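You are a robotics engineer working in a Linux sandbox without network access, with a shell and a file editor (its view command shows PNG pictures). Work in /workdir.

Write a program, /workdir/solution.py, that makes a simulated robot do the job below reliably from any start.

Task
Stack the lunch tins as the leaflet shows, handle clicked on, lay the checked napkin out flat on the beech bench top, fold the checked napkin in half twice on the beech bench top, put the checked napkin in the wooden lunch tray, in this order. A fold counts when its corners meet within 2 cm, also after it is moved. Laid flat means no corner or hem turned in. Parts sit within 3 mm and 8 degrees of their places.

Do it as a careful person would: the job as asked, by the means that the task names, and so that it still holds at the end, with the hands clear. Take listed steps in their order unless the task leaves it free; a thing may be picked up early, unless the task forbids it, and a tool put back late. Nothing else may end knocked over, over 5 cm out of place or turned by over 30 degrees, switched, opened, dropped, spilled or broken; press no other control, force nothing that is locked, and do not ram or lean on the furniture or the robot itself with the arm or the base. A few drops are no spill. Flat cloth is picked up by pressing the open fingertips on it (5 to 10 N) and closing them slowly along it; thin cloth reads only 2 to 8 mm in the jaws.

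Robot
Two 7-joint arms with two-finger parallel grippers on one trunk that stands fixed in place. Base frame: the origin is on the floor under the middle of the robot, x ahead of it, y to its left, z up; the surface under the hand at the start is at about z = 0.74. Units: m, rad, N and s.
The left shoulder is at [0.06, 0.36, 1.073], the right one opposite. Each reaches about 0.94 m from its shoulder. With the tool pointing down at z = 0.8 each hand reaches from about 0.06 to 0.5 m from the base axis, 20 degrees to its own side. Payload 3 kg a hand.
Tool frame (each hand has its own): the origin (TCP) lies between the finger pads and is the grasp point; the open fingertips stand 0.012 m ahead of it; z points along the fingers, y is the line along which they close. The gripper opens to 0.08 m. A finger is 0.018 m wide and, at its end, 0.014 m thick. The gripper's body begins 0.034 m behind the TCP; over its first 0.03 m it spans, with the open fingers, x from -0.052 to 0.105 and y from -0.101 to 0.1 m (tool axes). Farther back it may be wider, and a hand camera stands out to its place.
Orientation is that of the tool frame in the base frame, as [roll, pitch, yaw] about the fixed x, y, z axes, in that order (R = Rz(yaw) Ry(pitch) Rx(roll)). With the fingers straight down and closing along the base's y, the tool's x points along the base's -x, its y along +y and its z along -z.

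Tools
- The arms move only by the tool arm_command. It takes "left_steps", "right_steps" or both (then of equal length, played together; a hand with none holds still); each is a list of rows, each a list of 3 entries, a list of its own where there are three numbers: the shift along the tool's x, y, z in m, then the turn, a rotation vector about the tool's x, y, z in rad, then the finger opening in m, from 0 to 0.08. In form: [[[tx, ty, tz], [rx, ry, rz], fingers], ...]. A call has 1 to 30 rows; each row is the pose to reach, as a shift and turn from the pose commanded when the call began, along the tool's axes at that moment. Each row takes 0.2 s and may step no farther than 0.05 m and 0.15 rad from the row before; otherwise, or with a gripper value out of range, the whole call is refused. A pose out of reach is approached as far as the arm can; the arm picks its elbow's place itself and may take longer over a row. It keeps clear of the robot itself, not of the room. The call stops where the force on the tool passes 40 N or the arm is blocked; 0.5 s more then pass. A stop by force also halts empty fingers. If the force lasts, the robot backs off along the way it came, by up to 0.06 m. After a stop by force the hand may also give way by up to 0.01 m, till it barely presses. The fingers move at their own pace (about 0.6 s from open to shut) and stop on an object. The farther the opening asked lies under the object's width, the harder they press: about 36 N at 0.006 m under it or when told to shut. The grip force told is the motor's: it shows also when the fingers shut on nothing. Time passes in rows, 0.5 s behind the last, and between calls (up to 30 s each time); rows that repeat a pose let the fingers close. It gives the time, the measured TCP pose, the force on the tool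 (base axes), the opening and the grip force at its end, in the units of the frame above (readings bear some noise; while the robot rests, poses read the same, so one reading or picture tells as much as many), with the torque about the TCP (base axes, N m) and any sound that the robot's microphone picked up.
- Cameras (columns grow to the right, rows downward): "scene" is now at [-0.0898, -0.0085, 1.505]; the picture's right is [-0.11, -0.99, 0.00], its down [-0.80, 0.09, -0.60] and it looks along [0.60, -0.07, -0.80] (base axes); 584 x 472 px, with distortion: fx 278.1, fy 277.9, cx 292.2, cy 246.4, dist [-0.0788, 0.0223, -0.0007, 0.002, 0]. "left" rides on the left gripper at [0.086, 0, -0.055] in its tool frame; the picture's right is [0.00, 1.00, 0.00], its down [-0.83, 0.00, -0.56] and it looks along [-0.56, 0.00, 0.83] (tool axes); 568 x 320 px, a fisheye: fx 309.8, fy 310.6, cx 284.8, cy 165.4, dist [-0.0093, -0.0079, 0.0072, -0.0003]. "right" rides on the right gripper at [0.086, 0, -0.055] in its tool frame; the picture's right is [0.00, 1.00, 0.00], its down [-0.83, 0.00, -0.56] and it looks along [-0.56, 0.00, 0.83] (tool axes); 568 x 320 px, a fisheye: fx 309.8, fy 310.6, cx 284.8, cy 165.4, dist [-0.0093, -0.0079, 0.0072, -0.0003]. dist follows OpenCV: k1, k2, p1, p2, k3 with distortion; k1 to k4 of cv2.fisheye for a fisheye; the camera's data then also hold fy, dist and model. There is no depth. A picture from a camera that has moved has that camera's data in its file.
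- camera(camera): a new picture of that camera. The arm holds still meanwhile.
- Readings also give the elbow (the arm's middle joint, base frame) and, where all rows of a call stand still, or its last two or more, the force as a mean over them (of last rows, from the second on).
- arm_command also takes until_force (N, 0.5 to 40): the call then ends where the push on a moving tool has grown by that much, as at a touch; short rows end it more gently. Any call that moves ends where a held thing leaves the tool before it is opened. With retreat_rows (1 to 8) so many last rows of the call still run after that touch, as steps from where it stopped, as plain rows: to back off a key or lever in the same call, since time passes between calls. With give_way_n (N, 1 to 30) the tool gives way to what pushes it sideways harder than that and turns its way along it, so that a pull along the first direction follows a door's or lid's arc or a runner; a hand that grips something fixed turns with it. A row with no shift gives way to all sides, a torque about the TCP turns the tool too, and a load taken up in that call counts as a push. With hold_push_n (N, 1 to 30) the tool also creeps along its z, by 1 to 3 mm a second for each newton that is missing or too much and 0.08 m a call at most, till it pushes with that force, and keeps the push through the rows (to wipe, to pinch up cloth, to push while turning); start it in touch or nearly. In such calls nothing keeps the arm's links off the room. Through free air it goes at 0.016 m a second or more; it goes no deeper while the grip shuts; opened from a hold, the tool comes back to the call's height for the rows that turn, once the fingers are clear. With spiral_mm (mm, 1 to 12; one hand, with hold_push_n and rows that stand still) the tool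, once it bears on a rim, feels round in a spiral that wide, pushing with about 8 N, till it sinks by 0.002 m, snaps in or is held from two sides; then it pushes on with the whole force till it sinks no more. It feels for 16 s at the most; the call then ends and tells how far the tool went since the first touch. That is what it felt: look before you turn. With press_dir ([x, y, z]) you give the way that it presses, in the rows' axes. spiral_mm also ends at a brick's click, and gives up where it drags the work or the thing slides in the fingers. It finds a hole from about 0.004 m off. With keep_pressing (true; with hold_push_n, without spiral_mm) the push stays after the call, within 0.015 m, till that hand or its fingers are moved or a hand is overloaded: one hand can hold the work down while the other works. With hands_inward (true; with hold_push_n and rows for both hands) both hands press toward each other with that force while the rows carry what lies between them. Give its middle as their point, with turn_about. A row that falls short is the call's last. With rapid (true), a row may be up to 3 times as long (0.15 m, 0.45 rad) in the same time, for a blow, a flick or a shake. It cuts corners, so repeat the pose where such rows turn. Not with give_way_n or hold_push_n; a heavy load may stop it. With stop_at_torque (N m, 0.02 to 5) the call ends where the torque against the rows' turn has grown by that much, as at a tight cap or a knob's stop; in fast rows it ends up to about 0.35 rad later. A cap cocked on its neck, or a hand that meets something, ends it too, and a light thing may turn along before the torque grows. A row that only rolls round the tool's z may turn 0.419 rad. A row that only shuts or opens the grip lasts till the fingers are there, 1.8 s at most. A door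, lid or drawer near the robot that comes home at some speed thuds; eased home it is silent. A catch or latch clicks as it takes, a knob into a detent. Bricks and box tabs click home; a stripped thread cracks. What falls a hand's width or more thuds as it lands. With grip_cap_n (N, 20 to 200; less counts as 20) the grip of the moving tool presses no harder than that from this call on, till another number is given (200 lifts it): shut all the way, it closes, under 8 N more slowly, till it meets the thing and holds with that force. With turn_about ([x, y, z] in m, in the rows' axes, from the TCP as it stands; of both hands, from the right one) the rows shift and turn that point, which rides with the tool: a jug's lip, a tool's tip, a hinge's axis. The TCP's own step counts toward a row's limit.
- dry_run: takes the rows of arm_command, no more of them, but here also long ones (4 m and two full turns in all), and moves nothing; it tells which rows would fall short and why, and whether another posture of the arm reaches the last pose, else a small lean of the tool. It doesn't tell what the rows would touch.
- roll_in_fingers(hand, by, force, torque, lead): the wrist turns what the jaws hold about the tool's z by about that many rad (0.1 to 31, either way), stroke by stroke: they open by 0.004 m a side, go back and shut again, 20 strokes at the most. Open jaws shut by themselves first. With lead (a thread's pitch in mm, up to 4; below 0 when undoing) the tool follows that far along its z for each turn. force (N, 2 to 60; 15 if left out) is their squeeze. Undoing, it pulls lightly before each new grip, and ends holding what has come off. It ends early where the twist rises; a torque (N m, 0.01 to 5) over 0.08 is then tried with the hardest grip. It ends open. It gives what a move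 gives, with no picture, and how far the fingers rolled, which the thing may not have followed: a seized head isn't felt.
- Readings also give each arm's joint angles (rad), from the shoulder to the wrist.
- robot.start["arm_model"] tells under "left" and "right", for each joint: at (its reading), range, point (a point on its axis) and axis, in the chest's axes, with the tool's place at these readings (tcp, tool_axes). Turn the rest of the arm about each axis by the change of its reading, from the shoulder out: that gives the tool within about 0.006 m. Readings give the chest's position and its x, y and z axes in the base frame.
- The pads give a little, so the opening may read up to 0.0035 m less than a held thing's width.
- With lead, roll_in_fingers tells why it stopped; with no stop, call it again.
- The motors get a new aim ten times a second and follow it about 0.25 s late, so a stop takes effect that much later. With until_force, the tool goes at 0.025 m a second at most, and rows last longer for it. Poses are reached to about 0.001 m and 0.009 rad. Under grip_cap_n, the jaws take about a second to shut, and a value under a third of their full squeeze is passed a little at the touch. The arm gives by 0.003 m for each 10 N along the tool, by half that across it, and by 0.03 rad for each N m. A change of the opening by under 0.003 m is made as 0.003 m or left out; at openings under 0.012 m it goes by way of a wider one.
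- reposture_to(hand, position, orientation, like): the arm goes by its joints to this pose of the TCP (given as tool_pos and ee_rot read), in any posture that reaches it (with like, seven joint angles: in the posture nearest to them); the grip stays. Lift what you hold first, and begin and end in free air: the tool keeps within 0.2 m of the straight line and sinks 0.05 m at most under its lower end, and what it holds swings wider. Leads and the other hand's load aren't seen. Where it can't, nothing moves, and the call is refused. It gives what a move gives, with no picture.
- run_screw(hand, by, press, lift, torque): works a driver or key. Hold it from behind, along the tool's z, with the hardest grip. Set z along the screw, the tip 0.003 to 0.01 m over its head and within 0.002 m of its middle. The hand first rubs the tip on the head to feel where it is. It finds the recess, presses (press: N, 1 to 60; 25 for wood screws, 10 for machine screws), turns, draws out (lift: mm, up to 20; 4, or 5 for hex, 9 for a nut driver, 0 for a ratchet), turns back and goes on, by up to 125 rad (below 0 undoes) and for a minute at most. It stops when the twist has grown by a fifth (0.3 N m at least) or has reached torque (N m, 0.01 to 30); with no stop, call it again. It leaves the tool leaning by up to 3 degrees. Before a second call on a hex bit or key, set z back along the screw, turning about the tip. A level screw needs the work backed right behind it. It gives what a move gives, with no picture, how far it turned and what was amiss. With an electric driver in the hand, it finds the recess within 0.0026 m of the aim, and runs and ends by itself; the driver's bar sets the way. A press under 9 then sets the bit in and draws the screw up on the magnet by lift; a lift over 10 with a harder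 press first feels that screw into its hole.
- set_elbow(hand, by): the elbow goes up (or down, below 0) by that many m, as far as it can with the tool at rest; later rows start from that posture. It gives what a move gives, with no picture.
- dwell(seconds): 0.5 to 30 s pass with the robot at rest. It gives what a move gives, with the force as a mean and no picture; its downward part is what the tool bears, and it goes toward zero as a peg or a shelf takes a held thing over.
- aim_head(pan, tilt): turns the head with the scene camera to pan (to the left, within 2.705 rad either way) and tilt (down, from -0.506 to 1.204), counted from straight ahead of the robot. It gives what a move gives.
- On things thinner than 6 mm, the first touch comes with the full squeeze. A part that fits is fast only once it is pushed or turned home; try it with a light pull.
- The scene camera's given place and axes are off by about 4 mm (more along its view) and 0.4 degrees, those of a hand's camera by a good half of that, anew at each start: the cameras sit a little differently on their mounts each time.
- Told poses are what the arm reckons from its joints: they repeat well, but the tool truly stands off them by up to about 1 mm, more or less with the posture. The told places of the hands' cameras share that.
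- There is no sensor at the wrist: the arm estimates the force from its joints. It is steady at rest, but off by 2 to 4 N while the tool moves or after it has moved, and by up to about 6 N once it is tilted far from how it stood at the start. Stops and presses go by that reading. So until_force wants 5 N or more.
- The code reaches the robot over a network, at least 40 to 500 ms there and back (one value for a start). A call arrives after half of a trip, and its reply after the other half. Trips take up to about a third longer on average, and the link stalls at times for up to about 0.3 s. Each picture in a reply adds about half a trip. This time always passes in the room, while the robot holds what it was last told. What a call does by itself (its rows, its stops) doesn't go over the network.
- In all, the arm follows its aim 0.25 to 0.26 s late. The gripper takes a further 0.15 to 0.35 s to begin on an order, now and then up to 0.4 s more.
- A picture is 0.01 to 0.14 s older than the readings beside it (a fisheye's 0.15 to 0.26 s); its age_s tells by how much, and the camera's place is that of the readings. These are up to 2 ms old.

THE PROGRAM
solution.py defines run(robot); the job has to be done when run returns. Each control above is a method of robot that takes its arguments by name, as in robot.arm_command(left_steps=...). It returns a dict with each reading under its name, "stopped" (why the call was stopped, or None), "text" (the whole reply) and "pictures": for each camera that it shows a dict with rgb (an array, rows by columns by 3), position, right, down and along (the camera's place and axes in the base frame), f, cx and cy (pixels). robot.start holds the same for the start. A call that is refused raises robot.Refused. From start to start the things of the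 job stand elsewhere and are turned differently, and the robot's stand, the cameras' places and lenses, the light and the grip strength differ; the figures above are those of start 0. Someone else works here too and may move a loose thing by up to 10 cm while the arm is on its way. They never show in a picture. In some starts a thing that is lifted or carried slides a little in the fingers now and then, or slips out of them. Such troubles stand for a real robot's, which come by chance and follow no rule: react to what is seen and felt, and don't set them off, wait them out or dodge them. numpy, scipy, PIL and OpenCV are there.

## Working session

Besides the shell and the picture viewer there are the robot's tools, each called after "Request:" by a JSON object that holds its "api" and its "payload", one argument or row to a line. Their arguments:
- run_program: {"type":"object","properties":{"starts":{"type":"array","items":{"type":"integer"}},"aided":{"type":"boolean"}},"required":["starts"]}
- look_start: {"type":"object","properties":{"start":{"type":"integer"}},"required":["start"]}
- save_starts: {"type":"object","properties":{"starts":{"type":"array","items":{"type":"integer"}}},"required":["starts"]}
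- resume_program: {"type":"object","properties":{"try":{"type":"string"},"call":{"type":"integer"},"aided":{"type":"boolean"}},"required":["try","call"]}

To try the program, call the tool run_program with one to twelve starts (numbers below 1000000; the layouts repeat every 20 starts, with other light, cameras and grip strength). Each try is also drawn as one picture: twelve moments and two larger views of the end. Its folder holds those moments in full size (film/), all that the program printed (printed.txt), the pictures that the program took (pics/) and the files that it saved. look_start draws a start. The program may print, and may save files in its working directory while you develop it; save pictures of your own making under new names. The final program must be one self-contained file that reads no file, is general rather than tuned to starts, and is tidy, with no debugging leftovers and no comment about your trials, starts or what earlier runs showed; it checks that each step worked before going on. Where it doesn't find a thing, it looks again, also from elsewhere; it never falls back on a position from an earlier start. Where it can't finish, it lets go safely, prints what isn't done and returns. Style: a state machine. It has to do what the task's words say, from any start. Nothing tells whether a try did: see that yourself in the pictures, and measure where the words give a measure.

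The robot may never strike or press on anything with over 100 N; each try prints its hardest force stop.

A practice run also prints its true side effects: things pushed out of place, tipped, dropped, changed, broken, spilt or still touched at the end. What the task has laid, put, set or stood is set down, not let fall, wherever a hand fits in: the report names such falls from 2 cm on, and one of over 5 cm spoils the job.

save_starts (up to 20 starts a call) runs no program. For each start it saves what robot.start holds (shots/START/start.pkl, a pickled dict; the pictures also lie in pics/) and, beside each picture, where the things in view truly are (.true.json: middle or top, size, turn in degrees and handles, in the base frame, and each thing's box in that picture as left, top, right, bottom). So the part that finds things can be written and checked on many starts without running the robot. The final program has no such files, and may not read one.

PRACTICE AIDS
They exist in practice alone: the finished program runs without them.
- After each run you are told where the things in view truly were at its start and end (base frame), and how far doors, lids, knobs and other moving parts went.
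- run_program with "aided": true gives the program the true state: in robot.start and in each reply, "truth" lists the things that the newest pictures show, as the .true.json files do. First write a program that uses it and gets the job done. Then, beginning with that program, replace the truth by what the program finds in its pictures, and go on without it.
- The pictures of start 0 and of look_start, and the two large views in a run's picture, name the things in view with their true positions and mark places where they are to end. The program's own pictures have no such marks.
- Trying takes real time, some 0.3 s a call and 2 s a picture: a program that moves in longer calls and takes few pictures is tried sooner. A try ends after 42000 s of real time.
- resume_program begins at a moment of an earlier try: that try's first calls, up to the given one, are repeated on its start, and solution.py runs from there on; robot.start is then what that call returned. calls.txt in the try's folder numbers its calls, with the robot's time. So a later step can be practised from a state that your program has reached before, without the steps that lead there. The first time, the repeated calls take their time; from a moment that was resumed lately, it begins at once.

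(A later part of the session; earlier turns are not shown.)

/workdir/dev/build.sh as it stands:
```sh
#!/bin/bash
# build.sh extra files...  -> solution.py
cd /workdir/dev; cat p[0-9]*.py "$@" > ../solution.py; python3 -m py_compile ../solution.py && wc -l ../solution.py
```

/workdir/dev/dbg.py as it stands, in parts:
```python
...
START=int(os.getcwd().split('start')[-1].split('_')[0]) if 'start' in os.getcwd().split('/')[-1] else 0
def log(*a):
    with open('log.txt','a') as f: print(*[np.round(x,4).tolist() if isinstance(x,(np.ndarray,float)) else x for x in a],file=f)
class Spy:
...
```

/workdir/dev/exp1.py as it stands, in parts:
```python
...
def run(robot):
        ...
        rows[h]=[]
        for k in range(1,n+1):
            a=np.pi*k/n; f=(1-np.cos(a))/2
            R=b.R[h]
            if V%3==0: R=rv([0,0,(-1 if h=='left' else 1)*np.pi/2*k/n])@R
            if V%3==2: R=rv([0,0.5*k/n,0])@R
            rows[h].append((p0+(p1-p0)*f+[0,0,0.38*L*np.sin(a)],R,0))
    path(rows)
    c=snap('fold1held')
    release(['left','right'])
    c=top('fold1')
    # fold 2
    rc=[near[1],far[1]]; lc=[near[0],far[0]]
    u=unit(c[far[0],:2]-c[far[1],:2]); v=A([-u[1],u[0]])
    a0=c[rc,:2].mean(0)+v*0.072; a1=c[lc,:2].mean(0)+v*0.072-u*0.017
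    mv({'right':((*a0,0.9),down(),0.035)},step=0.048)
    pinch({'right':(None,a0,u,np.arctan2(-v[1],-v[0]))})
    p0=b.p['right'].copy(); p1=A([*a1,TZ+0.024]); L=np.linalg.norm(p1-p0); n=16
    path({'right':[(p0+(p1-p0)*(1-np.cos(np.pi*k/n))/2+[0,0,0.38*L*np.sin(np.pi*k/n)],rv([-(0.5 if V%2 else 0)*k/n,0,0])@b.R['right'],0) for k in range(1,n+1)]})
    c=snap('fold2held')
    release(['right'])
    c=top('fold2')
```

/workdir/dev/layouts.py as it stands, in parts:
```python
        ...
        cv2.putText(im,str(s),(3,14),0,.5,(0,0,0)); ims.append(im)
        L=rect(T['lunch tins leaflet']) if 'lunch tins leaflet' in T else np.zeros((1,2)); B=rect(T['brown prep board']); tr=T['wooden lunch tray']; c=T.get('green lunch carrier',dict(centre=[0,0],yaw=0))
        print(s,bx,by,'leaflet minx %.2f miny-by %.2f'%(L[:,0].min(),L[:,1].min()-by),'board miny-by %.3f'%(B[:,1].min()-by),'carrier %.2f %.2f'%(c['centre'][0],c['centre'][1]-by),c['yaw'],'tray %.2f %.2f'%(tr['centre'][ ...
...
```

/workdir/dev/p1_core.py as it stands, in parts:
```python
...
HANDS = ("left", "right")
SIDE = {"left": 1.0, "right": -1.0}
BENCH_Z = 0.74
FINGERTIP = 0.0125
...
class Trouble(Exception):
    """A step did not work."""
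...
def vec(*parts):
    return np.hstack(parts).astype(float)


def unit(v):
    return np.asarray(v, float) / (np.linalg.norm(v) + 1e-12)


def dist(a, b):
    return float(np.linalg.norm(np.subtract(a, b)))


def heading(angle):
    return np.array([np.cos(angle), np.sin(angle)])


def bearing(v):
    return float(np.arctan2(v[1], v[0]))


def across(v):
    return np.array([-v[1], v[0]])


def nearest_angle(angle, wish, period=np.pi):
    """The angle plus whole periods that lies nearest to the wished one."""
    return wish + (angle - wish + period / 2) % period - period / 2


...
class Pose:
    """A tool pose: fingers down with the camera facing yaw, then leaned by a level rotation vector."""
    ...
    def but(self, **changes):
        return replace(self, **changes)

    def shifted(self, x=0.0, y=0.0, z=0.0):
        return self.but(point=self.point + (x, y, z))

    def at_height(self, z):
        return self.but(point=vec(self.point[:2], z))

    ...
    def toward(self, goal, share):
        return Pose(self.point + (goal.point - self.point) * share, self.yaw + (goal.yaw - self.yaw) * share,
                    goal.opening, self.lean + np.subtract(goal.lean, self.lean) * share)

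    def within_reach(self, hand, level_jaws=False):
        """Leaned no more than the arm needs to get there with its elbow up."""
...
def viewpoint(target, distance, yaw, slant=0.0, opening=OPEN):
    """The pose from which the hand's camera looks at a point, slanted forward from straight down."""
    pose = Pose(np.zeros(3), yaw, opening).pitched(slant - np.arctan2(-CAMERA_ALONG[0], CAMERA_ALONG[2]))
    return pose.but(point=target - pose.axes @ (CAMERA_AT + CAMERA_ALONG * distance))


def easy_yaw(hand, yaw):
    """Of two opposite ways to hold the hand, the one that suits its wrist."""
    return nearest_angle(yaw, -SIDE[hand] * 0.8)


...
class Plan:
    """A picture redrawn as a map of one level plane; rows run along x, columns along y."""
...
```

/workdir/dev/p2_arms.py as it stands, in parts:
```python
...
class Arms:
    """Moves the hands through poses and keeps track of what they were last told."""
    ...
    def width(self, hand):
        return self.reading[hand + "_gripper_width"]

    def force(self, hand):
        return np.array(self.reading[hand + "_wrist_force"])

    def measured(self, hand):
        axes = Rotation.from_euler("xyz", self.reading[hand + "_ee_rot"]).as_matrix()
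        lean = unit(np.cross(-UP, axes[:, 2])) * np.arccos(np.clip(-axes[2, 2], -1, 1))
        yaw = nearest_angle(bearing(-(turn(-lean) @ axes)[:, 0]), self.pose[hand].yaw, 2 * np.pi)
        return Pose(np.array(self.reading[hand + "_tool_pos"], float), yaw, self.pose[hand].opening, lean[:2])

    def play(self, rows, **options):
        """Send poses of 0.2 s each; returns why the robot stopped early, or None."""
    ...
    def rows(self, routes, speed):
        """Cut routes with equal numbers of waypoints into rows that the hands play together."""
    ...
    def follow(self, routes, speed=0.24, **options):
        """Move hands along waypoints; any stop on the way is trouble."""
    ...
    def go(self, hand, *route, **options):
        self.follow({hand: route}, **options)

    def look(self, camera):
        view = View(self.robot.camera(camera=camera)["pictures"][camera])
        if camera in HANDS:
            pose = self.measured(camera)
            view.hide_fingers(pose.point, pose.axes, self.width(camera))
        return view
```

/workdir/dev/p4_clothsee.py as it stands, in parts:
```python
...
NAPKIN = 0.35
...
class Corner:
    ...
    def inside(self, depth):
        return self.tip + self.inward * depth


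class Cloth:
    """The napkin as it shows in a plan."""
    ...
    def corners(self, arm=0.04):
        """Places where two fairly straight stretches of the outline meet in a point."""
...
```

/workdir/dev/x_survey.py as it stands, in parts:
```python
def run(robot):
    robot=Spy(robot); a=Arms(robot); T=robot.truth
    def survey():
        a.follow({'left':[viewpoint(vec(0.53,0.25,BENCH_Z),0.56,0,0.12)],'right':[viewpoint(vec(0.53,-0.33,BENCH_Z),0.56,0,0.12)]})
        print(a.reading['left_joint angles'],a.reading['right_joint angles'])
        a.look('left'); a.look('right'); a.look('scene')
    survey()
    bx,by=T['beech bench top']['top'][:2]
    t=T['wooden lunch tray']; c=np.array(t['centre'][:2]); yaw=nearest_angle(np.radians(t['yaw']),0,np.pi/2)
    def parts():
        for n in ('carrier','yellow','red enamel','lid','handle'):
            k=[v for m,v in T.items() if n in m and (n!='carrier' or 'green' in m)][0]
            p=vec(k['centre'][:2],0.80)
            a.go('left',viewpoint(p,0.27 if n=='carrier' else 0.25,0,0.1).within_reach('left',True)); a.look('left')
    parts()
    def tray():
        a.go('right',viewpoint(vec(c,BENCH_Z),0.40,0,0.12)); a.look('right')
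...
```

View /workdir/dev/a.png

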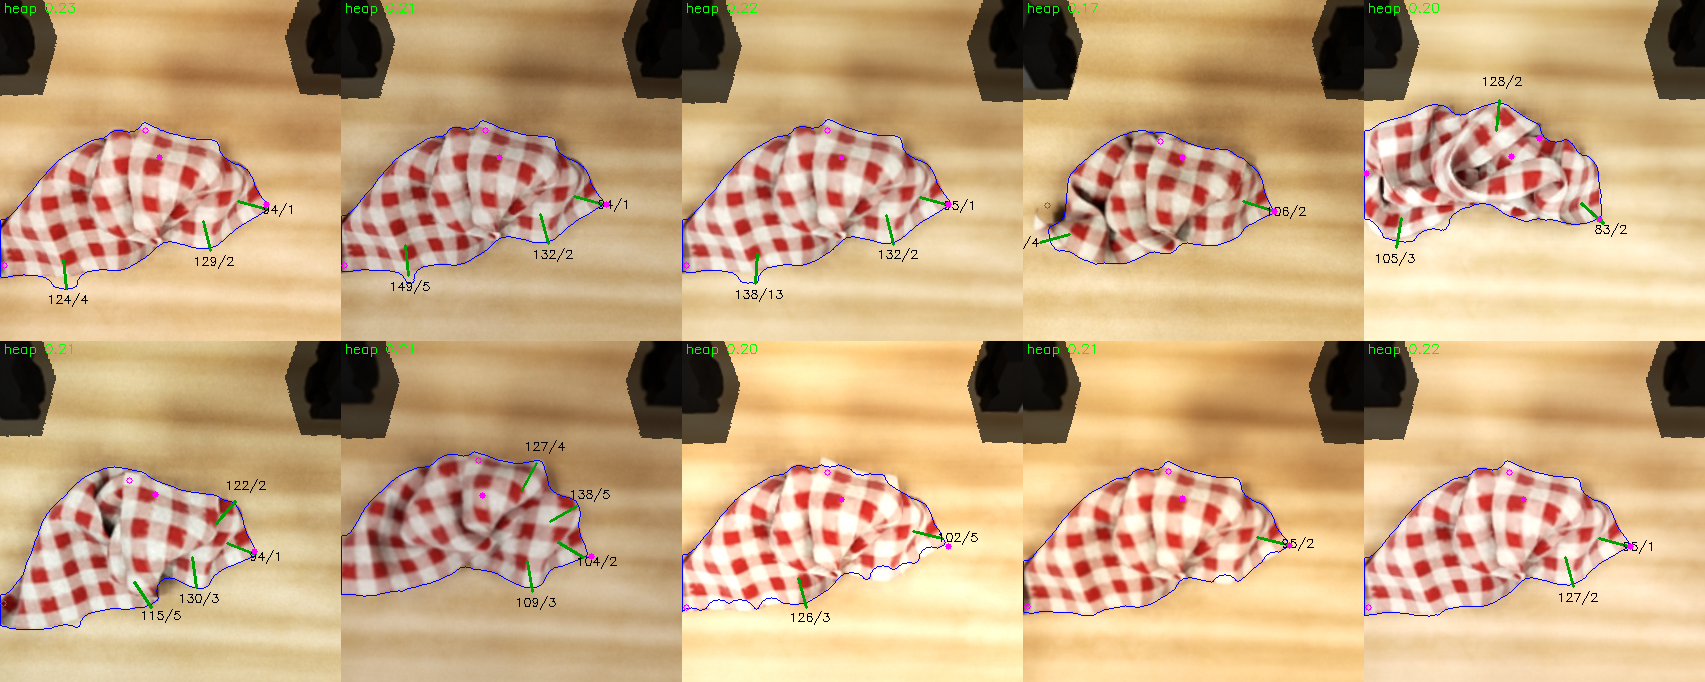

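```bash
cd /workdir; cat > dev/x_cloth2.py <<'E'

TOUCH = BENCH_Z + FINGERTIP
def run(robot):
    robot=Spy(robot); a=Arms(robot); T=robot.truth
    V=[0,1,3,7,8,9,10,11,13,14,16,18].index(START%20)
    bx,by=T['beech bench top']['top'][:2]
    xc,yc=site=vec(min(bx-0.13,0.55),by-0.10)
    stack=np.array(T['green lunch carrier']['centre'][:2])
    avoid=[(np.array(T['brown prep board']['centre'][:2]),0.17)]
    t=T['wooden lunch tray']; c=np.array(t['centre'][:2]); yaw=nearest_angle(np.radians(t['yaw']),0,np.pi/2)
    wall=lambda c,y,z,g:Pose(vec(c+heading(y)*0.1225,z),y+np.pi/2,g)
    park=Pose(vec(0.47,by+0.36,1.08),-0.5)
    a.follow({'right':[wall(c,yaw,0.85,0.04),wall(c,yaw,0.78,0.04),wall(c,yaw,0.766,0.04)],'left':[park]*3})
    a.go('right',wall(c,yaw,0.766,0),grip_cap_n=40)
    tray=vec(bx-0.21,by-0.47)
    a.go('right',wall(tray,0,0.766,0),speed=0.15)
    a.go('right',wall(tray,0,0.766,0.035),wall(tray,0,0.766,0.035),wall(tray,0,0.86,0.035))
    robot.cloth=1; log('V',V,site)
    def lookscene(): a.look('scene')
    def snap(n):
        log(n,'w',a.width('left'),a.width('right')); lookscene()
    def lookover(at=None,d=0.54):
        at=site+[0.02,0] if at is None else at
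        up=lambda h:a.pose[h].at_height(max(a.pose[h].point[2],0.95)).within_reach(h)
        a.follow({'right':[up('right'),viewpoint(vec(at,BENCH_Z),d,0,0.1)],'left':[up('left'),park]})
        return Cloth(Plan(a.look('right'),at,0.33,BENCH_Z+0.002,0.0015),avoid)
    def pinch(grips,force=7,start=0.009,close=None):
        grips={h:g.at_height(TOUCH+start).within_reach(h,True) for h,g in grips.items()}
        a.follow({h:[g.shifted(z=0.07),g.shifted(z=0.012),g] for h,g in grips.items()})
        t0=a.reading['t']
        st=a.play({h:[g]*(2+int(start/0.0032))+[g.but(opening=o) for o in (close or [0])] for h,g in grips.items()},hold_push_n=force,grip_cap_n=40)
        log('  pinch dt %.1f'%(a.reading['t']-t0),[(h,a.width(h),round(a.pose[h].point[2],4),round(a.force(h)[2],1),round(float(np.hypot(*g.lean)),2)) for h,g in grips.items()],st)
        a.play(a.rows({h:[a.pose[h].shifted(z=0.03)] for h in grips},0.08))
        log('  lifted',[a.width(h) for h in grips])
        return all(a.width(h)>0.0006 for h in grips)
    def at_corner(h,k,depth,g): return Pose(vec(k.inside(depth),0),easy_yaw(h,bearing(k.inward)),g)
    def release(hands,style='plain',out=None,g=0.04):
        if style=='push':
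            a.play({h:[a.pose[h]]*4+[a.pose[h].but(opening=g)] for h in hands},hold_push_n=5)
            log('  pushrel',[a.pose[h].point[2] for h in hands])
            a.follow({h:[a.pose[h].shifted(z=0.02),a.pose[h].shifted(z=0.1)] for h in hands})
        elif style=='sweep':
            a.follow({h:[a.pose[h].but(opening=g),a.pose[h].but(opening=g).shifted(*out[h]*0.025),a.pose[h].but(opening=g).shifted(*out[h]*0.05,0.005),a.pose[h].but(opening=g).shifted(*out[h]*0.06,0.05),a.pose[h].but(opening=g).shifted(*out[h]*0.06,0.1)] for h in hands})
        else:
            a.follow({h:[a.pose[h].but(opening=g),a.pose[h].but(opening=g).shifted(z=0.02),a.pose[h].but(opening=g).shifted(z=0.1)] for h in hands})
    def grade(k): return abs(k.angle-np.pi/2)+60*k.flaw
    def tauten(most):
        l,r=a.pose['left'],a.pose['right']; d=(most-dist(l.point,r.point))/2; u=unit(l.point-r.point)
        st=a.play(a.rows({'left':[l.shifted(*u*d)],'right':[r.shifted(*-u*d)]},0.02),until_force=6)
        if st:
            for h in HANDS: a.pose[h]=a.measured(h)
        s=dist(a.measured('left').point,a.measured('right').point)
        log('  taut',s,a.force('left'),a.force('right'),a.width('left'),a.width('right'),bool(st)); return s
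    def both(x,z,span,yaw,y=None):
        return {h:Pose(vec(x,(yc if y is None else y)+SIDE[h]*span/2,z),-SIDE[h]*yaw,0).within_reach(h) for h in HANDS}
    def carry(*stops,**k): a.follow({h:[s[h] for s in stops] for h in HANDS},**k)
    def lay(s):
        # s=-1: toward the robot
        yw=np.pi/2+s*np.pi/4
        carry({h:a.pose[h].shifted(z=0.08) for h in HANDS},both(xc-s*0.22,1.115,0.285,yw))
        span=tauten(0.335)-0.008
        snap('edge')
        carry(both(xc-s*0.10,1.04,span,yw),both(xc+s*0.115,0.79,span,yw),both(xc+s*0.15,0.765,span,yw),both(xc+s*0.155,0.760,span,yw))
        snap('down')
        release(HANDS,['plain','push'][V//2%2])
    def unfold():
        for n in range(3):
            C=lookover(vec(bx-0.12,by-0.05) if n==0 and not tried else None,0.40 if n==0 and not tried else 0.54); tried.append(1)
            k=min(C.corners(),key=lambda k:grade(k)-0.4*k.inward[1])
            d,g=[(0.028,0.04),(0.032,0.05),(0.036,0.07)][(V%2+n)%3]
            log('first',k.tip,k.angle,d,g)
            if pinch({'right':at_corner('right',k,d,g)},start=0.014): break
        else: raise Trouble('first')
        P=lambda y,z:Pose(vec(xc,yc+y,z),np.pi/2,0)
        a.go('right',a.pose['right'].shifted(z=0.08),P(0.04,1.12),P(0.16,1.27))
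        if V%4==3:
            a.play({'right':[P(0.16,z) for z in (1.35,1.27,1.27,1.35,1.27,1.27,1.27)]},rapid=True)
        snap('hang')
        a.go('right',P(0.02,1.17),P(-0.24,0.93),P(-0.31,0.88))
        for n in range(3):
            a.go('left',viewpoint(vec(xc,yc+0.05,BENCH_Z),0.32,-np.pi/2,0.12).within_reach('left'))
            def tip(): return Cloth(Plan(a.look('left'),vec(xc,yc+0.05),0.2,BENCH_Z+0.008,0.001),avoid)
            C=tip(); hold=a.pose['right'].point[:2]
            k=max(C.corners(),key=lambda k:dist(k.tip,hold)-0.04*grade(k))
            d,g=[(0.028,0.04),(0.03,0.06),(0.032,0.08)][(V+n)%3]
            log('tip',k.tip,k.angle,d,g)
            if pinch({'left':at_corner('left',k,d,g)},start=0.014): break
        else: raise Trouble('tip')
        carry({h:a.pose[h].shifted(y=-SIDE[h]*0.01,z=0.04) for h in HANDS},both(xc-0.15,1.04,0.39,np.pi/2))
        span=tauten(0.47)-0.015
        snap('diag')
        carry(both(xc-0.07,0.97,span,np.pi/2),both(xc+0.07,0.81,span,np.pi/2),both(xc+0.11,0.785,span-0.02,np.pi/2))
        release(['left'])
        for n in range(3):
            a.go('left',a.pose['left'].at_height(0.92),viewpoint(vec(xc-0.11,yc+0.03,BENCH_Z),0.30,0,0.15).within_reach('left'))
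            def apex(): return Cloth(Plan(a.look('left'),vec(xc-0.1,yc),0.2,BENCH_Z+0.002,0.001),avoid)
            k=min(apex().corners(),key=lambda k:k.tip[0]+0.03*grade(k))
            log('apex',k.tip,k.angle)
            if pinch({'left':at_corner('left',k,0.025+0.003*n,0.032)},start=0.011): break
        else: raise Trouble('apex')
        lay(-1)
    def square(C):
        ks=C.corners(); out={}
        for sx in (-1,1):
            for h in HANDS:
                c=[k for k in ks if k.inward@vec(sx,SIDE[h])<-0.9]
                if c: out[sx,h]=max(c,key=lambda k:k.tip@vec(sx,SIDE[h]))
        log('square %.3f'%(C.area/NAPKIN**2),{k:(np.round(v.tip,3).tolist(),int(np.degrees(v.angle))) for k,v in out.items()})
        return out
    tried=[]
    try:
        unfold()
    except (Trouble,ValueError) as e:
        log('TROUBLE',e); snap('trouble'); print('trouble',e); return
    for n in range(3):
        C=lookover(); K=square(C)
        if len(K)==4 and C.area>0.965*NAPKIN**2 or n==2: break
        pairs=[sx for sx in (-1,1) if (sx,'left') in K and (sx,'right') in K]
        if not pairs: print('no pair'); return
        sx=min(pairs,key=lambda sx:grade(K[sx,'left'])+grade(K[sx,'right'])+10*abs(dist(K[sx,'left'].tip,K[sx,'right'].tip)-NAPKIN)+0.1*sx)
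        log('relay',sx)
        if not pinch({h:Pose(vec(K[sx,h].inside(0.026),0),bearing(K[sx,h].inward),0.035) for h in HANDS}): release(HANDS); continue
        lay(sx)
    if len(K)<4: print('not flat'); return
    # fold 1
    sx=1 if V<8 else -1; style=V%4
    for n in range(2):
        grips={};ends={};out={}
        for h,o in (('left','right'),('right','left')):
            k=K[sx,h]; u=unit(K[-sx,h].tip-k.tip); v=unit(K[sx,o].tip-k.tip)
            du,dv,y0,y1=[(0.019,0.019,bearing(u+v),bearing(u+v)),(0.019,0.019,bearing(u+v),bearing(v-u)),(0.025,0.014,bearing(v),bearing(v)),(0.014,0.025,bearing(u),bearing(u))][style]
            if style==3: y0=y1=nearest_angle(y0,0)
            grips[h]=Pose(vec(k.tip+u*du+v*dv,0),y0,0.034)
            ends[h]=Pose(vec(K[-sx,h].tip-u*(du-0.006)+v*dv,TOUCH+0.010),y1,0).within_reach(h); out[h]=unit(u-v*(0.5 if style<2 else 0))
        if pinch(grips): break
        release(HANDS); K=square(lookover())
    def arc(ends,n=12,rise=0.36):
        route={}
        for h,e in ends.items():
            p=a.pose[h]; L=dist(p.point,e.point)
            route[h]=[p.toward(e,(1-np.cos(np.pi*k/n))/2).shifted(z=rise*L*np.sin(np.pi*k/n)) for k in range(1,n)]
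            route[h]+=[route[h][-1].toward(e,0.7),e]
        a.follow(route)
    log('fold1',sx,style,['plain','sweep','push'][V%3])
    arc(ends); snap('fold1held')
    release(HANDS,['plain','sweep','push'][V%3],out)
    C=lookover(site-[sx*0.07,0],0.42); K=square(C)
    if len(K)<4: print('no strip'); return
    # fold 2
    m0=(K[-1,'right'].tip+K[1,'right'].tip)/2; m1=(K[-1,'left'].tip+K[1,'left'].tip)/2; u=unit(m1-m0); v=unit(K[-sx,'right'].tip-K[sx,'right'].tip)
    f2=V%6; log('fold2',f2)
    d,g,F,yw,off=[(0.016,0.07,9,bearing(u),0),(0.016,0.05,14,bearing(u),0),(0.036,0.05,9,bearing(u)-np.pi/2,0),(0.012,0.06,7,bearing(u)-np.pi/2,0),(0.022,0.08,7,bearing(u),0.02),(0.02,0.06,5,bearing(u),0)][f2]
    grip=Pose(vec(m0+u*d+v*off,0),yw,g)
    if f2==3: grip=grip.but(lean=-vec(across(u))*-0.06)
    pinch({'right':grip},force=F,start=0.012,close=[g*0.75,g*0.5,g*0.25,0] if f2==5 else None); snap('fold2pinched')
    e=Pose(vec(m1-u*(d-0.006)+v*off,TOUCH+0.016),yw,0)
    arc({'right':e}); snap('fold2held')
    release(['right'],'sweep',{'right':u},g=0.05)
    C=lookover(m1-u*0.08,0.36); K=square(C)
    if len(K)<4: print('no packet'); return
    # transfer
    tr=V%4; log('transfer',tr)
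    m0=(K[-1,'right'].tip+K[1,'right'].tip)/2; mid=np.mean([k.tip for k in K.values()],0); u=unit(mid-m0)
    if tr==0: grip=Pose(vec(m0+u*0.02,0),bearing(u),0.06)
    if tr==1: grip=Pose(vec(m0+u*0.012,0),bearing(u)-np.pi/2,0.07)
    if tr==2: grip=Pose(vec(mid,0),bearing(u),0.08)
    if tr==3: grip=Pose(vec(K[-sx,'left'].inside(0.028),0),easy_yaw('right',bearing(K[-sx,'left'].inward)),0.08)
    pinch({'right':grip},force=9,start=0.017); snap('carrypinched')
    p=a.pose['right']; e=p.but(point=vec(tray+(p.point[:2]-mid),TOUCH+0.02)).within_reach('right')
    if tr<2: a.go('right',p.shifted(y=-0.03,z=0.05),e.shifted(y=0.2,z=0.10),e.shifted(y=0.03,z=0.04),e.shifted(z=0.005),e,speed=0.15)
    if tr==2: a.go('right',p.shifted(z=0.11),e.shifted(z=0.13),e.shifted(z=0.005),e,speed=0.15)
    if tr==3:
        w=-K[-sx,'left'].inward
        a.go('right',p.shifted(*-w*0.08,0.14),p.shifted(*-w*0.12,0.27),e.shifted(*-w*0.22,0.28),e.shifted(*-w*0.2,0.22),e.shifted(*-w*0.02,0.02),e,speed=0.2)
    snap('inheld')
    release(['right'],g=0.04)
    lookover(tray,0.36); print('done')
E
dev/build.sh dbg.py x_cloth2.py
```

```text
561 ../solution.py
```

Request:
{"api": "run_program", "payload": {
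  "starts": [0,1,3,7,8,9,10,11,13,14,16,18],
  "aided": true
}}

```text
start 0: the program ran to its end; ended at 51 s after 20 calls; force stops 0; side effects: lunch napkin is still touched; picture: runs/009_start0/film.png
truly, at the start (base frame, m): green lunch carrier middle [0.414, 0.235, 0.831], turned -83.0 degrees; yellow enamel tin middle [0.37, 0.395, 0.774], turned -83.0 degrees; red enamel tin middle [0.499, 0.41, 0.774], turned -83.0 degrees; white enamel lid middle [0.543, 0.25, 0.767], turned -83.0 degrees; wooden carrier handle middle [0.596, 0.414, 0.76], turned -83.0 degrees; checked napkin middle [0.49, -0.081, 0.77], its own corners [[0.524, -0.099, 0.741], [0.477, -0.206, 0.741], [0.551, -0.085, 0.786], [0.416, 0.056, 0.768]], 20% lying open; beech bench top top [0.63, -0.08, 0.74], turned -90.0 degrees; lunch tray top [0.397, -0.402, 0.745], turned -100.0 degrees; brown prep board middle [0.474, 0.325, 0.746], turned -83.0 degrees; lunch tins leaflet middle [0.859, 0.248, 0.873], turned -88.0 degrees; oblong dish middle [0.66, -0.51, 0.75], turned -90.0 degrees; olive soap middle [0.74, -0.51, 0.754], turned -90.0 degrees; wooden lunch tray middle [0.397, -0.402, 0.755], turned -100.0 degrees
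truly, at the end (base frame, m): green lunch carrier middle [0.414, 0.235, 0.831], turned -83.0 degrees; yellow enamel tin middle [0.37, 0.395, 0.774], turned -83.0 degrees; red enamel tin middle [0.499, 0.41, 0.774], turned -83.0 degrees; white enamel lid middle [0.543, 0.25, 0.767], turned -83.0 degrees; wooden carrier handle middle [0.596, 0.414, 0.76], turned -83.0 degrees; checked napkin middle [0.502, -0.441, 0.836], its own corners [[0.467, -0.461, 0.76], [0.484, -0.532, 0.837], [0.543, -0.449, 0.875], [0.465, -0.323, 0.757]], 15% lying open; beech bench top top [0.63, -0.08, 0.74], turned -90.0 degrees; lunch tray top [0.42, -0.548, 0.745], turned -90.0 degrees; wooden lunch tray middle [0.42, -0.548, 0.755], turned -90.0 degrees; oblong dish middle [0.66, -0.51, 0.75], turned -90.0 degrees; olive soap middle [0.74, -0.51, 0.754], turned -90.0 degrees
trouble max() iterable argument is empty

start 1: the program ran to its end; ended at 131 s after 57 calls; force stops 0; side effects: none; picture: runs/009_start1/film.png
truly, at the start (base frame, m): green lunch carrier middle [0.41, 0.26, 0.831], turned -91.0 degrees; yellow enamel tin middle [0.387, 0.424, 0.774], turned -91.0 degrees; red enamel tin middle [0.517, 0.422, 0.774], turned -91.0 degrees; white enamel lid middle [0.54, 0.258, 0.767], turned -91.0 degrees; wooden carrier handle middle [0.614, 0.414, 0.76], turned -91.0 degrees; checked napkin middle [0.54, -0.031, 0.77], its own corners [[0.574, -0.049, 0.741], [0.527, -0.156, 0.741], [0.601, -0.035, 0.786], [0.466, 0.106, 0.768]], 20% lying open; beech bench top top [0.68, -0.03, 0.74], turned -90.0 degrees; lunch tray top [0.461, -0.307, 0.745], turned -91.0 degrees; wooden lunch tray middle [0.461, -0.307, 0.755], turned -91.0 degrees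; brown prep board middle [0.481, 0.341, 0.746], turned -91.0 degrees; oblong dish middle [0.71, -0.46, 0.75], turned -90.0 degrees
truly, at the end (base frame, m): green lunch carrier middle [0.41, 0.26, 0.831], turned -91.0 degrees; yellow enamel tin middle [0.387, 0.424, 0.774], turned -91.0 degrees; red enamel tin middle [0.517, 0.422, 0.774], turned -91.0 degrees; white enamel lid middle [0.54, 0.258, 0.767], turned -91.0 degrees; wooden carrier handle middle [0.614, 0.414, 0.76], turned -91.0 degrees; checked napkin middle [0.556, -0.132, 0.742], its own corners [[0.711, -0.319, 0.747], [0.376, -0.298, 0.743], [0.394, 0.057, 0.744], [0.745, 0.021, 0.741]], 93% lying open; beech bench top top [0.68, -0.03, 0.74], turned -90.0 degrees; lunch tray top [0.469, -0.5, 0.745], turned -90.0 degrees; brown prep board middle [0.481, 0.341, 0.746], turned -91.0 degrees
no strip

start 3: the program ran to its end; ended at 52 s after 20 calls; force stops 0; side effects: none; picture: runs/009_start3/film.png
truly, at the start (base frame, m): green lunch carrier middle [0.406, 0.277, 0.831], turned -100.0 degrees; yellow enamel tin middle [0.41, 0.442, 0.774], turned -100.0 degrees; red enamel tin middle [0.538, 0.42, 0.774], turned -100.0 degrees; white enamel lid middle [0.534, 0.254, 0.767], turned -100.0 degrees; wooden carrier handle middle [0.632, 0.397, 0.76], turned -100.0 degrees; checked napkin middle [0.54, -0.031, 0.77], its own corners [[0.574, -0.049, 0.741], [0.527, -0.156, 0.741], [0.601, -0.035, 0.786], [0.466, 0.106, 0.768]], 20% lying open; beech bench top top [0.68, -0.03, 0.74], turned -90.0 degrees; lunch tray top [0.459, -0.394, 0.745], turned -98.0 degrees; brown prep board middle [0.489, 0.345, 0.746], turned -100.0 degrees; wooden lunch tray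 middle [0.459, -0.394, 0.755], turned -98.0 degrees; oblong dish middle [0.71, -0.46, 0.75], turned -90.0 degrees; olive soap middle [0.79, -0.46, 0.754], turned -90.0 degrees; lunch tins leaflet middle [0.916, 0.236, 0.873], turned -101.0 degrees
truly, at the end (base frame, m): green lunch carrier middle [0.406, 0.277, 0.831], turned -100.0 degrees; yellow enamel tin middle [0.41, 0.442, 0.774], turned -100.0 degrees; red enamel tin middle [0.538, 0.42, 0.774], turned -100.0 degrees; white enamel lid middle [0.534, 0.254, 0.767], turned -100.0 degrees; wooden carrier handle middle [0.632, 0.397, 0.76], turned -100.0 degrees; checked napkin middle [0.538, -0.031, 0.766], its own corners [[0.574, -0.051, 0.741], [0.516, -0.155, 0.741], [0.602, -0.037, 0.789], [0.466, 0.106, 0.768]], 21% lying open; beech bench top top [0.68, -0.03, 0.74], turned -90.0 degrees; lunch tray top [0.471, -0.499, 0.745], turned -90.0 degrees; brown prep board middle [0.489, 0.345, 0.746], turned -100.0 degrees; wooden lunch tray middle [0.471, -0.499, 0.755], turned -90.0 degrees; oblong dish middle [0.71, -0.46, 0.75], turned -90.0 degrees; olive soap middle [0.79, -0.46, 0.754], turned -90.0 degrees; wooden urn handle middle [0.45, -0.107, 0.357], turned -90.0 degrees; wooden urn handle middle [0.45, -0.032, 0.357], turned -90.0 degrees
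trouble first

start 7: the program ran to its end; ended at 52 s after 20 calls; force stops 0; side effects: none; picture: runs/009_start7/film.png
truly, at the start (base frame, m): green lunch carrier middle [0.422, 0.166, 0.831], turned -94.0 degrees; yellow enamel tin middle [0.407, 0.331, 0.774], turned -94.0 degrees; red enamel tin middle [0.537, 0.323, 0.774], turned -94.0 degrees; white enamel lid middle [0.551, 0.158, 0.767], turned -94.0 degrees; wooden carrier handle middle [0.648, 0.299, 0.76], turned -94.0 degrees; checked napkin middle [0.54, -0.131, 0.77], its own corners [[0.574, -0.149, 0.741], [0.527, -0.256, 0.741], [0.601, -0.135, 0.786], [0.466, 0.006, 0.768]], 20% lying open; beech bench top top [0.68, -0.13, 0.74], turned -90.0 degrees; lunch tray top [0.44, -0.491, 0.745], turned -82.0 degrees; brown prep board middle [0.497, 0.243, 0.746], turned -94.0 degrees; lunch tins leaflet middle [0.949, 0.153, 0.873], turned -92.0 degrees; wooden lunch tray middle [0.44, -0.491, 0.755], turned -82.0 degrees; oblong dish middle [0.71, -0.56, 0.75], turned -90.0 degrees
truly, at the end (base frame, m): green lunch carrier middle [0.422, 0.166, 0.831], turned -94.0 degrees; yellow enamel tin middle [0.407, 0.331, 0.774], turned -94.0 degrees; red enamel tin middle [0.537, 0.323, 0.774], turned -94.0 degrees; white enamel lid middle [0.551, 0.158, 0.767], turned -94.0 degrees; wooden carrier handle middle [0.648, 0.299, 0.76], turned -94.0 degrees; checked napkin middle [0.537, -0.132, 0.765], its own corners [[0.574, -0.15, 0.741], [0.523, -0.255, 0.741], [0.597, -0.139, 0.782], [0.466, 0.007, 0.768]], 20% lying open; beech bench top top [0.68, -0.13, 0.74], turned -90.0 degrees; lunch tray top [0.47, -0.599, 0.745], turned -90.0 degrees; brown prep board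 middle [0.497, 0.243, 0.746], turned -94.0 degrees; wooden lunch tray middle [0.47, -0.599, 0.755], turned -90.0 degrees; oblong dish middle [0.71, -0.56, 0.75], turned -90.0 degrees; olive soap middle [0.79, -0.56, 0.754], turned -90.0 degrees
trouble first

start 8: the program ran to its end; ended at 93 s after 38 calls; force stops 0; side effects: lunch napkin is still touched; picture: runs/009_start8/film.png
truly, at the start (base frame, m): green lunch carrier middle [0.478, 0.193, 0.831], turned -96.0 degrees; yellow enamel tin middle [0.47, 0.358, 0.774], turned -96.0 degrees; red enamel tin middle [0.599, 0.345, 0.774], turned -96.0 degrees; white enamel lid middle [0.608, 0.18, 0.767], turned -96.0 degrees; wooden carrier handle middle [0.695, 0.328, 0.76], turned -96.0 degrees; checked napkin middle [0.59, -0.131, 0.77], its own corners [[0.624, -0.149, 0.741], [0.577, -0.256, 0.741], [0.651, -0.135, 0.786], [0.516, 0.006, 0.768]], 20% lying open; beech bench top top [0.73, -0.13, 0.74], turned -90.0 degrees; lunch tray top [0.497, -0.469, 0.745], turned -92.0 degrees; brown prep board middle [0.556, 0.267, 0.746], turned -96.0 degrees; wooden lunch tray middle [0.497, -0.469, 0.755], turned -92.0 degrees; oblong dish middle [0.76, -0.56, 0.75], turned -90.0 degrees
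truly, at the end (base frame, m): green lunch carrier middle [0.478, 0.193, 0.831], turned -96.0 degrees; yellow enamel tin middle [0.47, 0.358, 0.774], turned -96.0 degrees; red enamel tin middle [0.599, 0.345, 0.774], turned -96.0 degrees; white enamel lid middle [0.608, 0.18, 0.767], turned -96.0 degrees; checked napkin middle [0.547, -0.384, 0.78], its own corners [[0.565, -0.43, 0.741], [0.562, -0.567, 0.863], [0.557, -0.396, 0.741], [0.527, -0.166, 0.748]], 39% lying open; beech bench top top [0.73, -0.13, 0.74], turned -90.0 degrees; lunch tray top [0.521, -0.599, 0.745], turned -90.0 degrees; wooden lunch tray middle [0.521, -0.599, 0.755], turned -90.0 degrees; oblong dish middle [0.76, -0.56, 0.75], turned -90.0 degrees; olive soap middle [0.84, -0.56, 0.754], turned -90.0 degrees; wooden urn handle middle [0.5, -0.207, 0.357], turned -90.0 degrees; wooden urn handle middle [0.5, -0.132, 0.357], turned -90.0 degrees
trouble tip

start 9: the program ran to its end; ended at 107 s after 45 calls; force stops 0; side effects: none; picture: runs/009_start9/film.png
truly, at the start (base frame, m): green lunch carrier middle [0.504, 0.162, 0.831], turned -74.0 degrees; yellow enamel tin middle [0.435, 0.313, 0.774], turned -74.0 degrees; red enamel tin middle [0.559, 0.349, 0.774], turned -74.0 degrees; white enamel lid middle [0.629, 0.199, 0.767], turned -74.0 degrees; wooden carrier handle middle [0.654, 0.37, 0.76], turned -74.0 degrees; checked napkin middle [0.59, -0.131, 0.77], its own corners [[0.624, -0.149, 0.741], [0.577, -0.256, 0.741], [0.651, -0.135, 0.786], [0.516, 0.006, 0.768]], 20% lying open; beech bench top top [0.73, -0.13, 0.74], turned -90.0 degrees; lunch tray top [0.511, -0.401, 0.745], turned -96.0 degrees; brown prep board middle [0.549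, 0.261, 0.746], turned -74.0 degrees; wooden lunch tray middle [0.511, -0.401, 0.755], turned -96.0 degrees; lunch tins leaflet middle [0.944, 0.223, 0.873], turned -77.0 degrees; oblong dish middle [0.76, -0.56, 0.75], turned -90.0 degrees; olive soap middle [0.84, -0.56, 0.754], turned -90.0 degrees
truly, at the end (base frame, m): green lunch carrier middle [0.504, 0.162, 0.831], turned -74.0 degrees; yellow enamel tin middle [0.435, 0.313, 0.774], turned -74.0 degrees; red enamel tin middle [0.559, 0.349, 0.774], turned -74.0 degrees; white enamel lid middle [0.629, 0.199, 0.767], turned -74.0 degrees; wooden carrier handle middle [0.654, 0.37, 0.76], turned -74.0 degrees; checked napkin middle [0.565, -0.044, 0.752], its own corners [[0.634, -0.099, 0.741], [0.518, -0.082, 0.741], [0.399, -0.081, 0.741], [0.654, -0.038, 0.741]], 30% lying open; beech bench top top [0.73, -0.13, 0.74], turned -90.0 degrees; lunch tray top [0.52, -0.598, 0.745], turned -90.0 degrees; brown prep board middle [0.549, 0.261, 0.746], turned -74.0 degrees
no pair

start 10: the program ran to its end; ended at 88 s after 41 calls; force stops 1, the hardest at 55 N; side effects: none; picture: runs/009_start10/film.png
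truly, at the start (base frame, m): green lunch carrier middle [0.339, 0.278, 0.831], turned -87.0 degrees; yellow enamel tin middle [0.305, 0.441, 0.774], turned -87.0 degrees; red enamel tin middle [0.435, 0.448, 0.774], turned -87.0 degrees; white enamel lid middle [0.468, 0.285, 0.767], turned -87.0 degrees; wooden carrier handle middle [0.554, 0.426, 0.76], turned -92.0 degrees; checked napkin middle [0.44, -0.031, 0.77], its own corners [[0.474, -0.049, 0.741], [0.427, -0.156, 0.741], [0.501, -0.035, 0.786], [0.366, 0.106, 0.768]], 20% lying open; beech bench top top [0.58, -0.03, 0.74], turned -90.0 degrees; lunch tray top [0.359, -0.342, 0.745], turned -98.0 degrees; brown prep board middle [0.404, 0.364, 0.746], turned -87.0 degrees; lunch tins leaflet middle [0.776, 0.318, 0.873], turned -79.0 degrees; wooden lunch tray middle [0.359, -0.342, 0.755], turned -98.0 degrees; oblong dish middle [0.61, -0.46, 0.75], turned -90.0 degrees; olive soap middle [0.69, -0.46, 0.754], turned -90.0 degrees
truly, at the end (base frame, m): green lunch carrier middle [0.339, 0.278, 0.831], turned -87.0 degrees; yellow enamel tin middle [0.305, 0.441, 0.774], turned -87.0 degrees; red enamel tin middle [0.435, 0.448, 0.774], turned -87.0 degrees; white enamel lid middle [0.468, 0.285, 0.767], turned -87.0 degrees; wooden carrier handle middle [0.554, 0.426, 0.76], turned -92.0 degrees; checked napkin middle [0.434, 0.057, 0.752], its own corners [[0.389, 0.006, 0.742], [0.577, 0.102, 0.747], [0.509, -0.037, 0.741], [0.432, 0.085, 0.741]], 29% lying open; beech bench top top [0.58, -0.03, 0.74], turned -90.0 degrees; lunch tray top [0.37, -0.498, 0.745], turned -90.0 degrees; brown prep board middle [0.404, 0.364, 0.746], turned -87.0 degrees; lunch tins leaflet middle [0.776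, 0.318, 0.873], turned -79.0 degrees
no pair

start 11: the program crashed; ended at 130 s after 55 calls; force stops 1, the hardest at 63 N; side effects: none; picture: runs/009_start11/film.png
truly, at the start (base frame, m): green lunch carrier middle [0.381, 0.25, 0.831], turned -92.0 degrees; yellow enamel tin middle [0.363, 0.415, 0.774], turned -92.0 degrees; red enamel tin middle [0.493, 0.41, 0.774], turned -92.0 degrees; white enamel lid middle [0.511, 0.245, 0.767], turned -92.0 degrees; wooden carrier handle middle [0.589, 0.399, 0.76], turned -92.0 degrees; checked napkin middle [0.49, -0.081, 0.77], its own corners [[0.524, -0.099, 0.741], [0.477, -0.206, 0.741], [0.551, -0.085, 0.786], [0.416, 0.056, 0.768]], 20% lying open; beech bench top top [0.63, -0.08, 0.74], turned -90.0 degrees; lunch tray top [0.439, -0.404, 0.745], turned -75.0 degrees; lunch tins leaflet middle [0.787, 0.247, 0.873], turned -106.0 degrees; wooden lunch tray middle [0.439, -0.404, 0.755], turned -75.0 degrees; oblong dish middle [0.66, -0.51, 0.75], turned -90.0 degrees; olive soap middle [0.74, -0.51, 0.754], turned -90.0 degrees; brown prep board middle [0.455, 0.329, 0.746], turned -92.0 degrees
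truly, at the end (base frame, m): green lunch carrier middle [0.381, 0.25, 0.831], turned -92.0 degrees; yellow enamel tin middle [0.363, 0.415, 0.774], turned -92.0 degrees; red enamel tin middle [0.493, 0.41, 0.774], turned -92.0 degrees; white enamel lid middle [0.511, 0.245, 0.767], turned -92.0 degrees; wooden carrier handle middle [0.589, 0.399, 0.76], turned -92.0 degrees; checked napkin middle [0.412, -0.146, 0.747], its own corners [[0.46, -0.071, 0.741], [0.325, -0.372, 0.747], [0.318, -0.025, 0.75], [0.535, -0.037, 0.744]], 44% lying open; beech bench top top [0.63, -0.08, 0.74], turned -90.0 degrees; lunch tray top [0.42, -0.549, 0.745], turned -90.0 degrees; brown prep board middle [0.455, 0.329, 0.746], turned -92.0 degrees; lunch tins leaflet middle [0.787, 0.247, 0.873], turned -106.0 degrees
Traceback (most recent call last):
  File "solution.py", line 514, in run
    k=K[sx,h]; u=unit(K[-sx,h].tip-k.tip); v=unit(K[sx,o].tip-k.tip)
                                                  ~^^^^^^
KeyError: (1, 'right')

start 13: the program ran to its end; ended at 73 s after 32 calls; force stops 0; side effects: lunch napkin is still touched; picture: runs/009_start13/film.png
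truly, at the start (base frame, m): green lunch carrier middle [0.367, 0.26, 0.831], turned -93.0 degrees; yellow enamel tin middle [0.352, 0.425, 0.774], turned -93.0 degrees; red enamel tin middle [0.481, 0.418, 0.774], turned -93.0 degrees; white enamel lid middle [0.497, 0.253, 0.767], turned -93.0 degrees; wooden carrier handle middle [0.578, 0.406, 0.76], turned -93.0 degrees; checked napkin middle [0.49, -0.081, 0.77], its own corners [[0.524, -0.099, 0.741], [0.477, -0.206, 0.741], [0.551, -0.085, 0.786], [0.416, 0.056, 0.768]], 20% lying open; beech bench top top [0.63, -0.08, 0.74], turned -90.0 degrees; lunch tray top [0.4, -0.443, 0.745], turned -86.0 degrees; brown prep board middle [0.442, 0.338, 0.746], turned -93.0 degrees; lunch tins leaflet middle [0.807, 0.283, 0.873], turned -93.0 degrees; wooden lunch tray middle [0.4, -0.443, 0.755], turned -86.0 degrees
truly, at the end (base frame, m): green lunch carrier middle [0.367, 0.26, 0.831], turned -93.0 degrees; yellow enamel tin middle [0.352, 0.425, 0.774], turned -93.0 degrees; red enamel tin middle [0.481, 0.418, 0.774], turned -93.0 degrees; white enamel lid middle [0.497, 0.253, 0.767], turned -93.0 degrees; wooden carrier handle middle [0.578, 0.406, 0.76], turned -93.0 degrees; checked napkin middle [0.484, -0.188, 0.743], its own corners [[0.63, -0.377, 0.741], [0.363, -0.302, 0.741], [0.329, -0.003, 0.758], [0.672, -0.033, 0.753]], 85% lying open; beech bench top top [0.63, -0.08, 0.74], turned -90.0 degrees; lunch tray top [0.42, -0.549, 0.745], turned -90.0 degrees; wooden lunch tray middle [0.42, -0.549, 0.755], turned -90.0 degrees; oblong dish middle [0.66, -0.51, 0.75], turned -90.0 degrees; brown prep board middle [0.442, 0.338, 0.746], turned -93.0 degrees
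trouble stopped in row 12 (right hand): the held thing left the tool; the commanded pose is now the measured one

start 14: the program ran to its end; ended at 95 s after 35 calls; force stops 0; side effects: none; picture: runs/009_start14/film.png
truly, at the start (base frame, m): green lunch carrier middle [0.425, 0.258, 0.831], turned -90.0 degrees; yellow enamel tin middle [0.4, 0.422, 0.774], turned -90.0 degrees; red enamel tin middle [0.53, 0.422, 0.774], turned -90.0 degrees; white enamel lid middle [0.555, 0.258, 0.767], turned -90.0 degrees; wooden carrier handle middle [0.654, 0.326, 0.76], turned 104.0 degrees; checked napkin middle [0.54, -0.031, 0.77], its own corners [[0.574, -0.049, 0.741], [0.527, -0.156, 0.741], [0.601, -0.035, 0.786], [0.466, 0.106, 0.768]], 20% lying open; beech bench top top [0.68, -0.03, 0.74], turned -90.0 degrees; lunch tray top [0.459, -0.387, 0.745], turned -98.0 degrees; brown prep board middle [0.495, 0.34, 0.746], turned -90.0 degrees; wooden lunch tray middle [0.459, -0.387, 0.755], turned -98.0 degrees; lunch tins leaflet middle [0.899, 0.214, 0.873], turned -87.0 degrees; oblong dish middle [0.71, -0.46, 0.75], turned -90.0 degrees; olive soap middle [0.79, -0.46, 0.754], turned -90.0 degrees
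truly, at the end (base frame, m): green lunch carrier middle [0.425, 0.258, 0.831], turned -90.0 degrees; yellow enamel tin middle [0.4, 0.422, 0.774], turned -90.0 degrees; red enamel tin middle [0.53, 0.422, 0.774], turned -90.0 degrees; white enamel lid middle [0.555, 0.258, 0.767], turned -90.0 degrees; wooden carrier handle middle [0.654, 0.326, 0.76], turned 104.0 degrees; checked napkin middle [0.665, 0.118, 0.763], its own corners [[0.635, 0.096, 0.754], [0.602, 0.095, 0.746], [0.684, 0.029, 0.741], [0.578, 0.221, 0.753]], 17% lying open; beech bench top top [0.68, -0.03, 0.74], turned -90.0 degrees; lunch tray top [0.47, -0.499, 0.745], turned -90.0 degrees; oblong dish middle [0.71, -0.46, 0.75], turned -90.0 degrees; olive soap middle [0.79, -0.46, 0.754], turned -90.0 degrees; wooden lunch tray middle [0.47, -0.499, 0.755], turned -90.0 degrees
trouble min() iterable argument is empty

start 16: the program ran to its end; ended at 36 s after 16 calls; force stops 0; side effects: lunch napkin is still touched; picture: runs/009_start16/film.png
truly, at the start (base frame, m): green lunch carrier middle [0.47, 0.163, 0.831], turned -89.0 degrees; yellow enamel tin middle [0.442, 0.326, 0.774], turned -89.0 degrees; red enamel tin middle [0.572, 0.328, 0.774], turned -89.0 degrees; white enamel lid middle [0.6, 0.165, 0.767], turned -89.0 degrees; wooden carrier handle middle [0.669, 0.323, 0.76], turned -89.0 degrees; checked napkin middle [0.603, -0.111, 0.766], its own corners [[0.625, -0.138, 0.741], [0.563, -0.227, 0.743], [0.643, -0.166, 0.746], [0.608, 0.007, 0.741]], 18% lying open; beech bench top top [0.73, -0.13, 0.74], turned -90.0 degrees; lunch tray top [0.524, -0.388, 0.745], turned -66.0 degrees; wooden lunch tray middle [0.524, -0.388, 0.755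], turned -66.0 degrees; brown prep board middle [0.538, 0.246, 0.746], turned -89.0 degrees; oblong dish middle [0.76, -0.56, 0.75], turned -90.0 degrees; lunch tins leaflet middle [0.966, 0.115, 0.873], turned -81.0 degrees; olive soap middle [0.84, -0.56, 0.754], turned -90.0 degrees
truly, at the end (base frame, m): green lunch carrier middle [0.47, 0.163, 0.831], turned -89.0 degrees; yellow enamel tin middle [0.442, 0.326, 0.774], turned -89.0 degrees; white enamel lid middle [0.6, 0.165, 0.767], turned -89.0 degrees; checked napkin middle [0.553, -0.381, 0.78], its own corners [[0.565, -0.465, 0.743], [0.544, -0.546, 0.849], [0.503, -0.346, 0.741], [0.553, -0.22, 0.741]], 24% lying open; beech bench top top [0.73, -0.13, 0.74], turned -90.0 degrees; lunch tray top [0.52, -0.598, 0.745], turned -90.0 degrees; wooden lunch tray middle [0.52, -0.598, 0.755], turned -90.0 degrees; oblong dish middle [0.76, -0.56, 0.75], turned -90.0 degrees; olive soap middle [0.84, -0.56, 0.754], turned -90.0 degrees
trouble the left hand fell short

start 18: the program ran to its end; ended at 73 s after 34 calls; force stops 0; side effects: lunch napkin is still touched; picture: runs/009_start18/film.png
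truly, at the start (base frame, m): green lunch carrier middle [0.38, 0.133, 0.831], turned -99.0 degrees; yellow enamel tin middle [0.38, 0.299, 0.774], turned -99.0 degrees; red enamel tin middle [0.508, 0.279, 0.774], turned -99.0 degrees; white enamel lid middle [0.508, 0.113, 0.767], turned -99.0 degrees; wooden carrier handle middle [0.603, 0.257, 0.76], turned -99.0 degrees; checked napkin middle [0.49, -0.181, 0.77], its own corners [[0.524, -0.199, 0.741], [0.477, -0.306, 0.741], [0.551, -0.185, 0.786], [0.416, -0.044, 0.768]], 20% lying open; beech bench top top [0.63, -0.18, 0.74], turned -90.0 degrees; lunch tray top [0.387, -0.536, 0.745], turned -95.0 degrees; brown prep board middle [0.461, 0.203, 0.746], turned -99.0 degrees; wooden lunch tray middle [0.387, -0.536, 0.755], turned -95.0 degrees; lunch tins leaflet middle [0.874, 0.17, 0.873], turned -93.0 degrees
truly, at the end (base frame, m): green lunch carrier middle [0.38, 0.133, 0.831], turned -99.0 degrees; yellow enamel tin middle [0.38, 0.299, 0.774], turned -99.0 degrees; red enamel tin middle [0.508, 0.279, 0.774], turned -99.0 degrees; white enamel lid middle [0.508, 0.113, 0.767], turned -99.0 degrees; checked napkin middle [0.488, -0.412, 0.767], its own corners [[0.464, -0.377, 0.742], [0.487, -0.612, 0.862], [0.466, -0.461, 0.741], [0.459, -0.207, 0.748]], 43% lying open; beech bench top top [0.63, -0.18, 0.74], turned -90.0 degrees; lunch tray top [0.421, -0.648, 0.745], turned -90.0 degrees; wooden lunch tray middle [0.421, -0.648, 0.755], turned -90.0 degrees; oblong dish middle [0.66, -0.61, 0.75], turned -90.0 degrees; olive soap middle [0.74, -0.61, 0.754], turned -90.0 degrees; brown prep board middle [0.461, 0.203, 0.746], turned -99.0 degrees
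trouble tip
```

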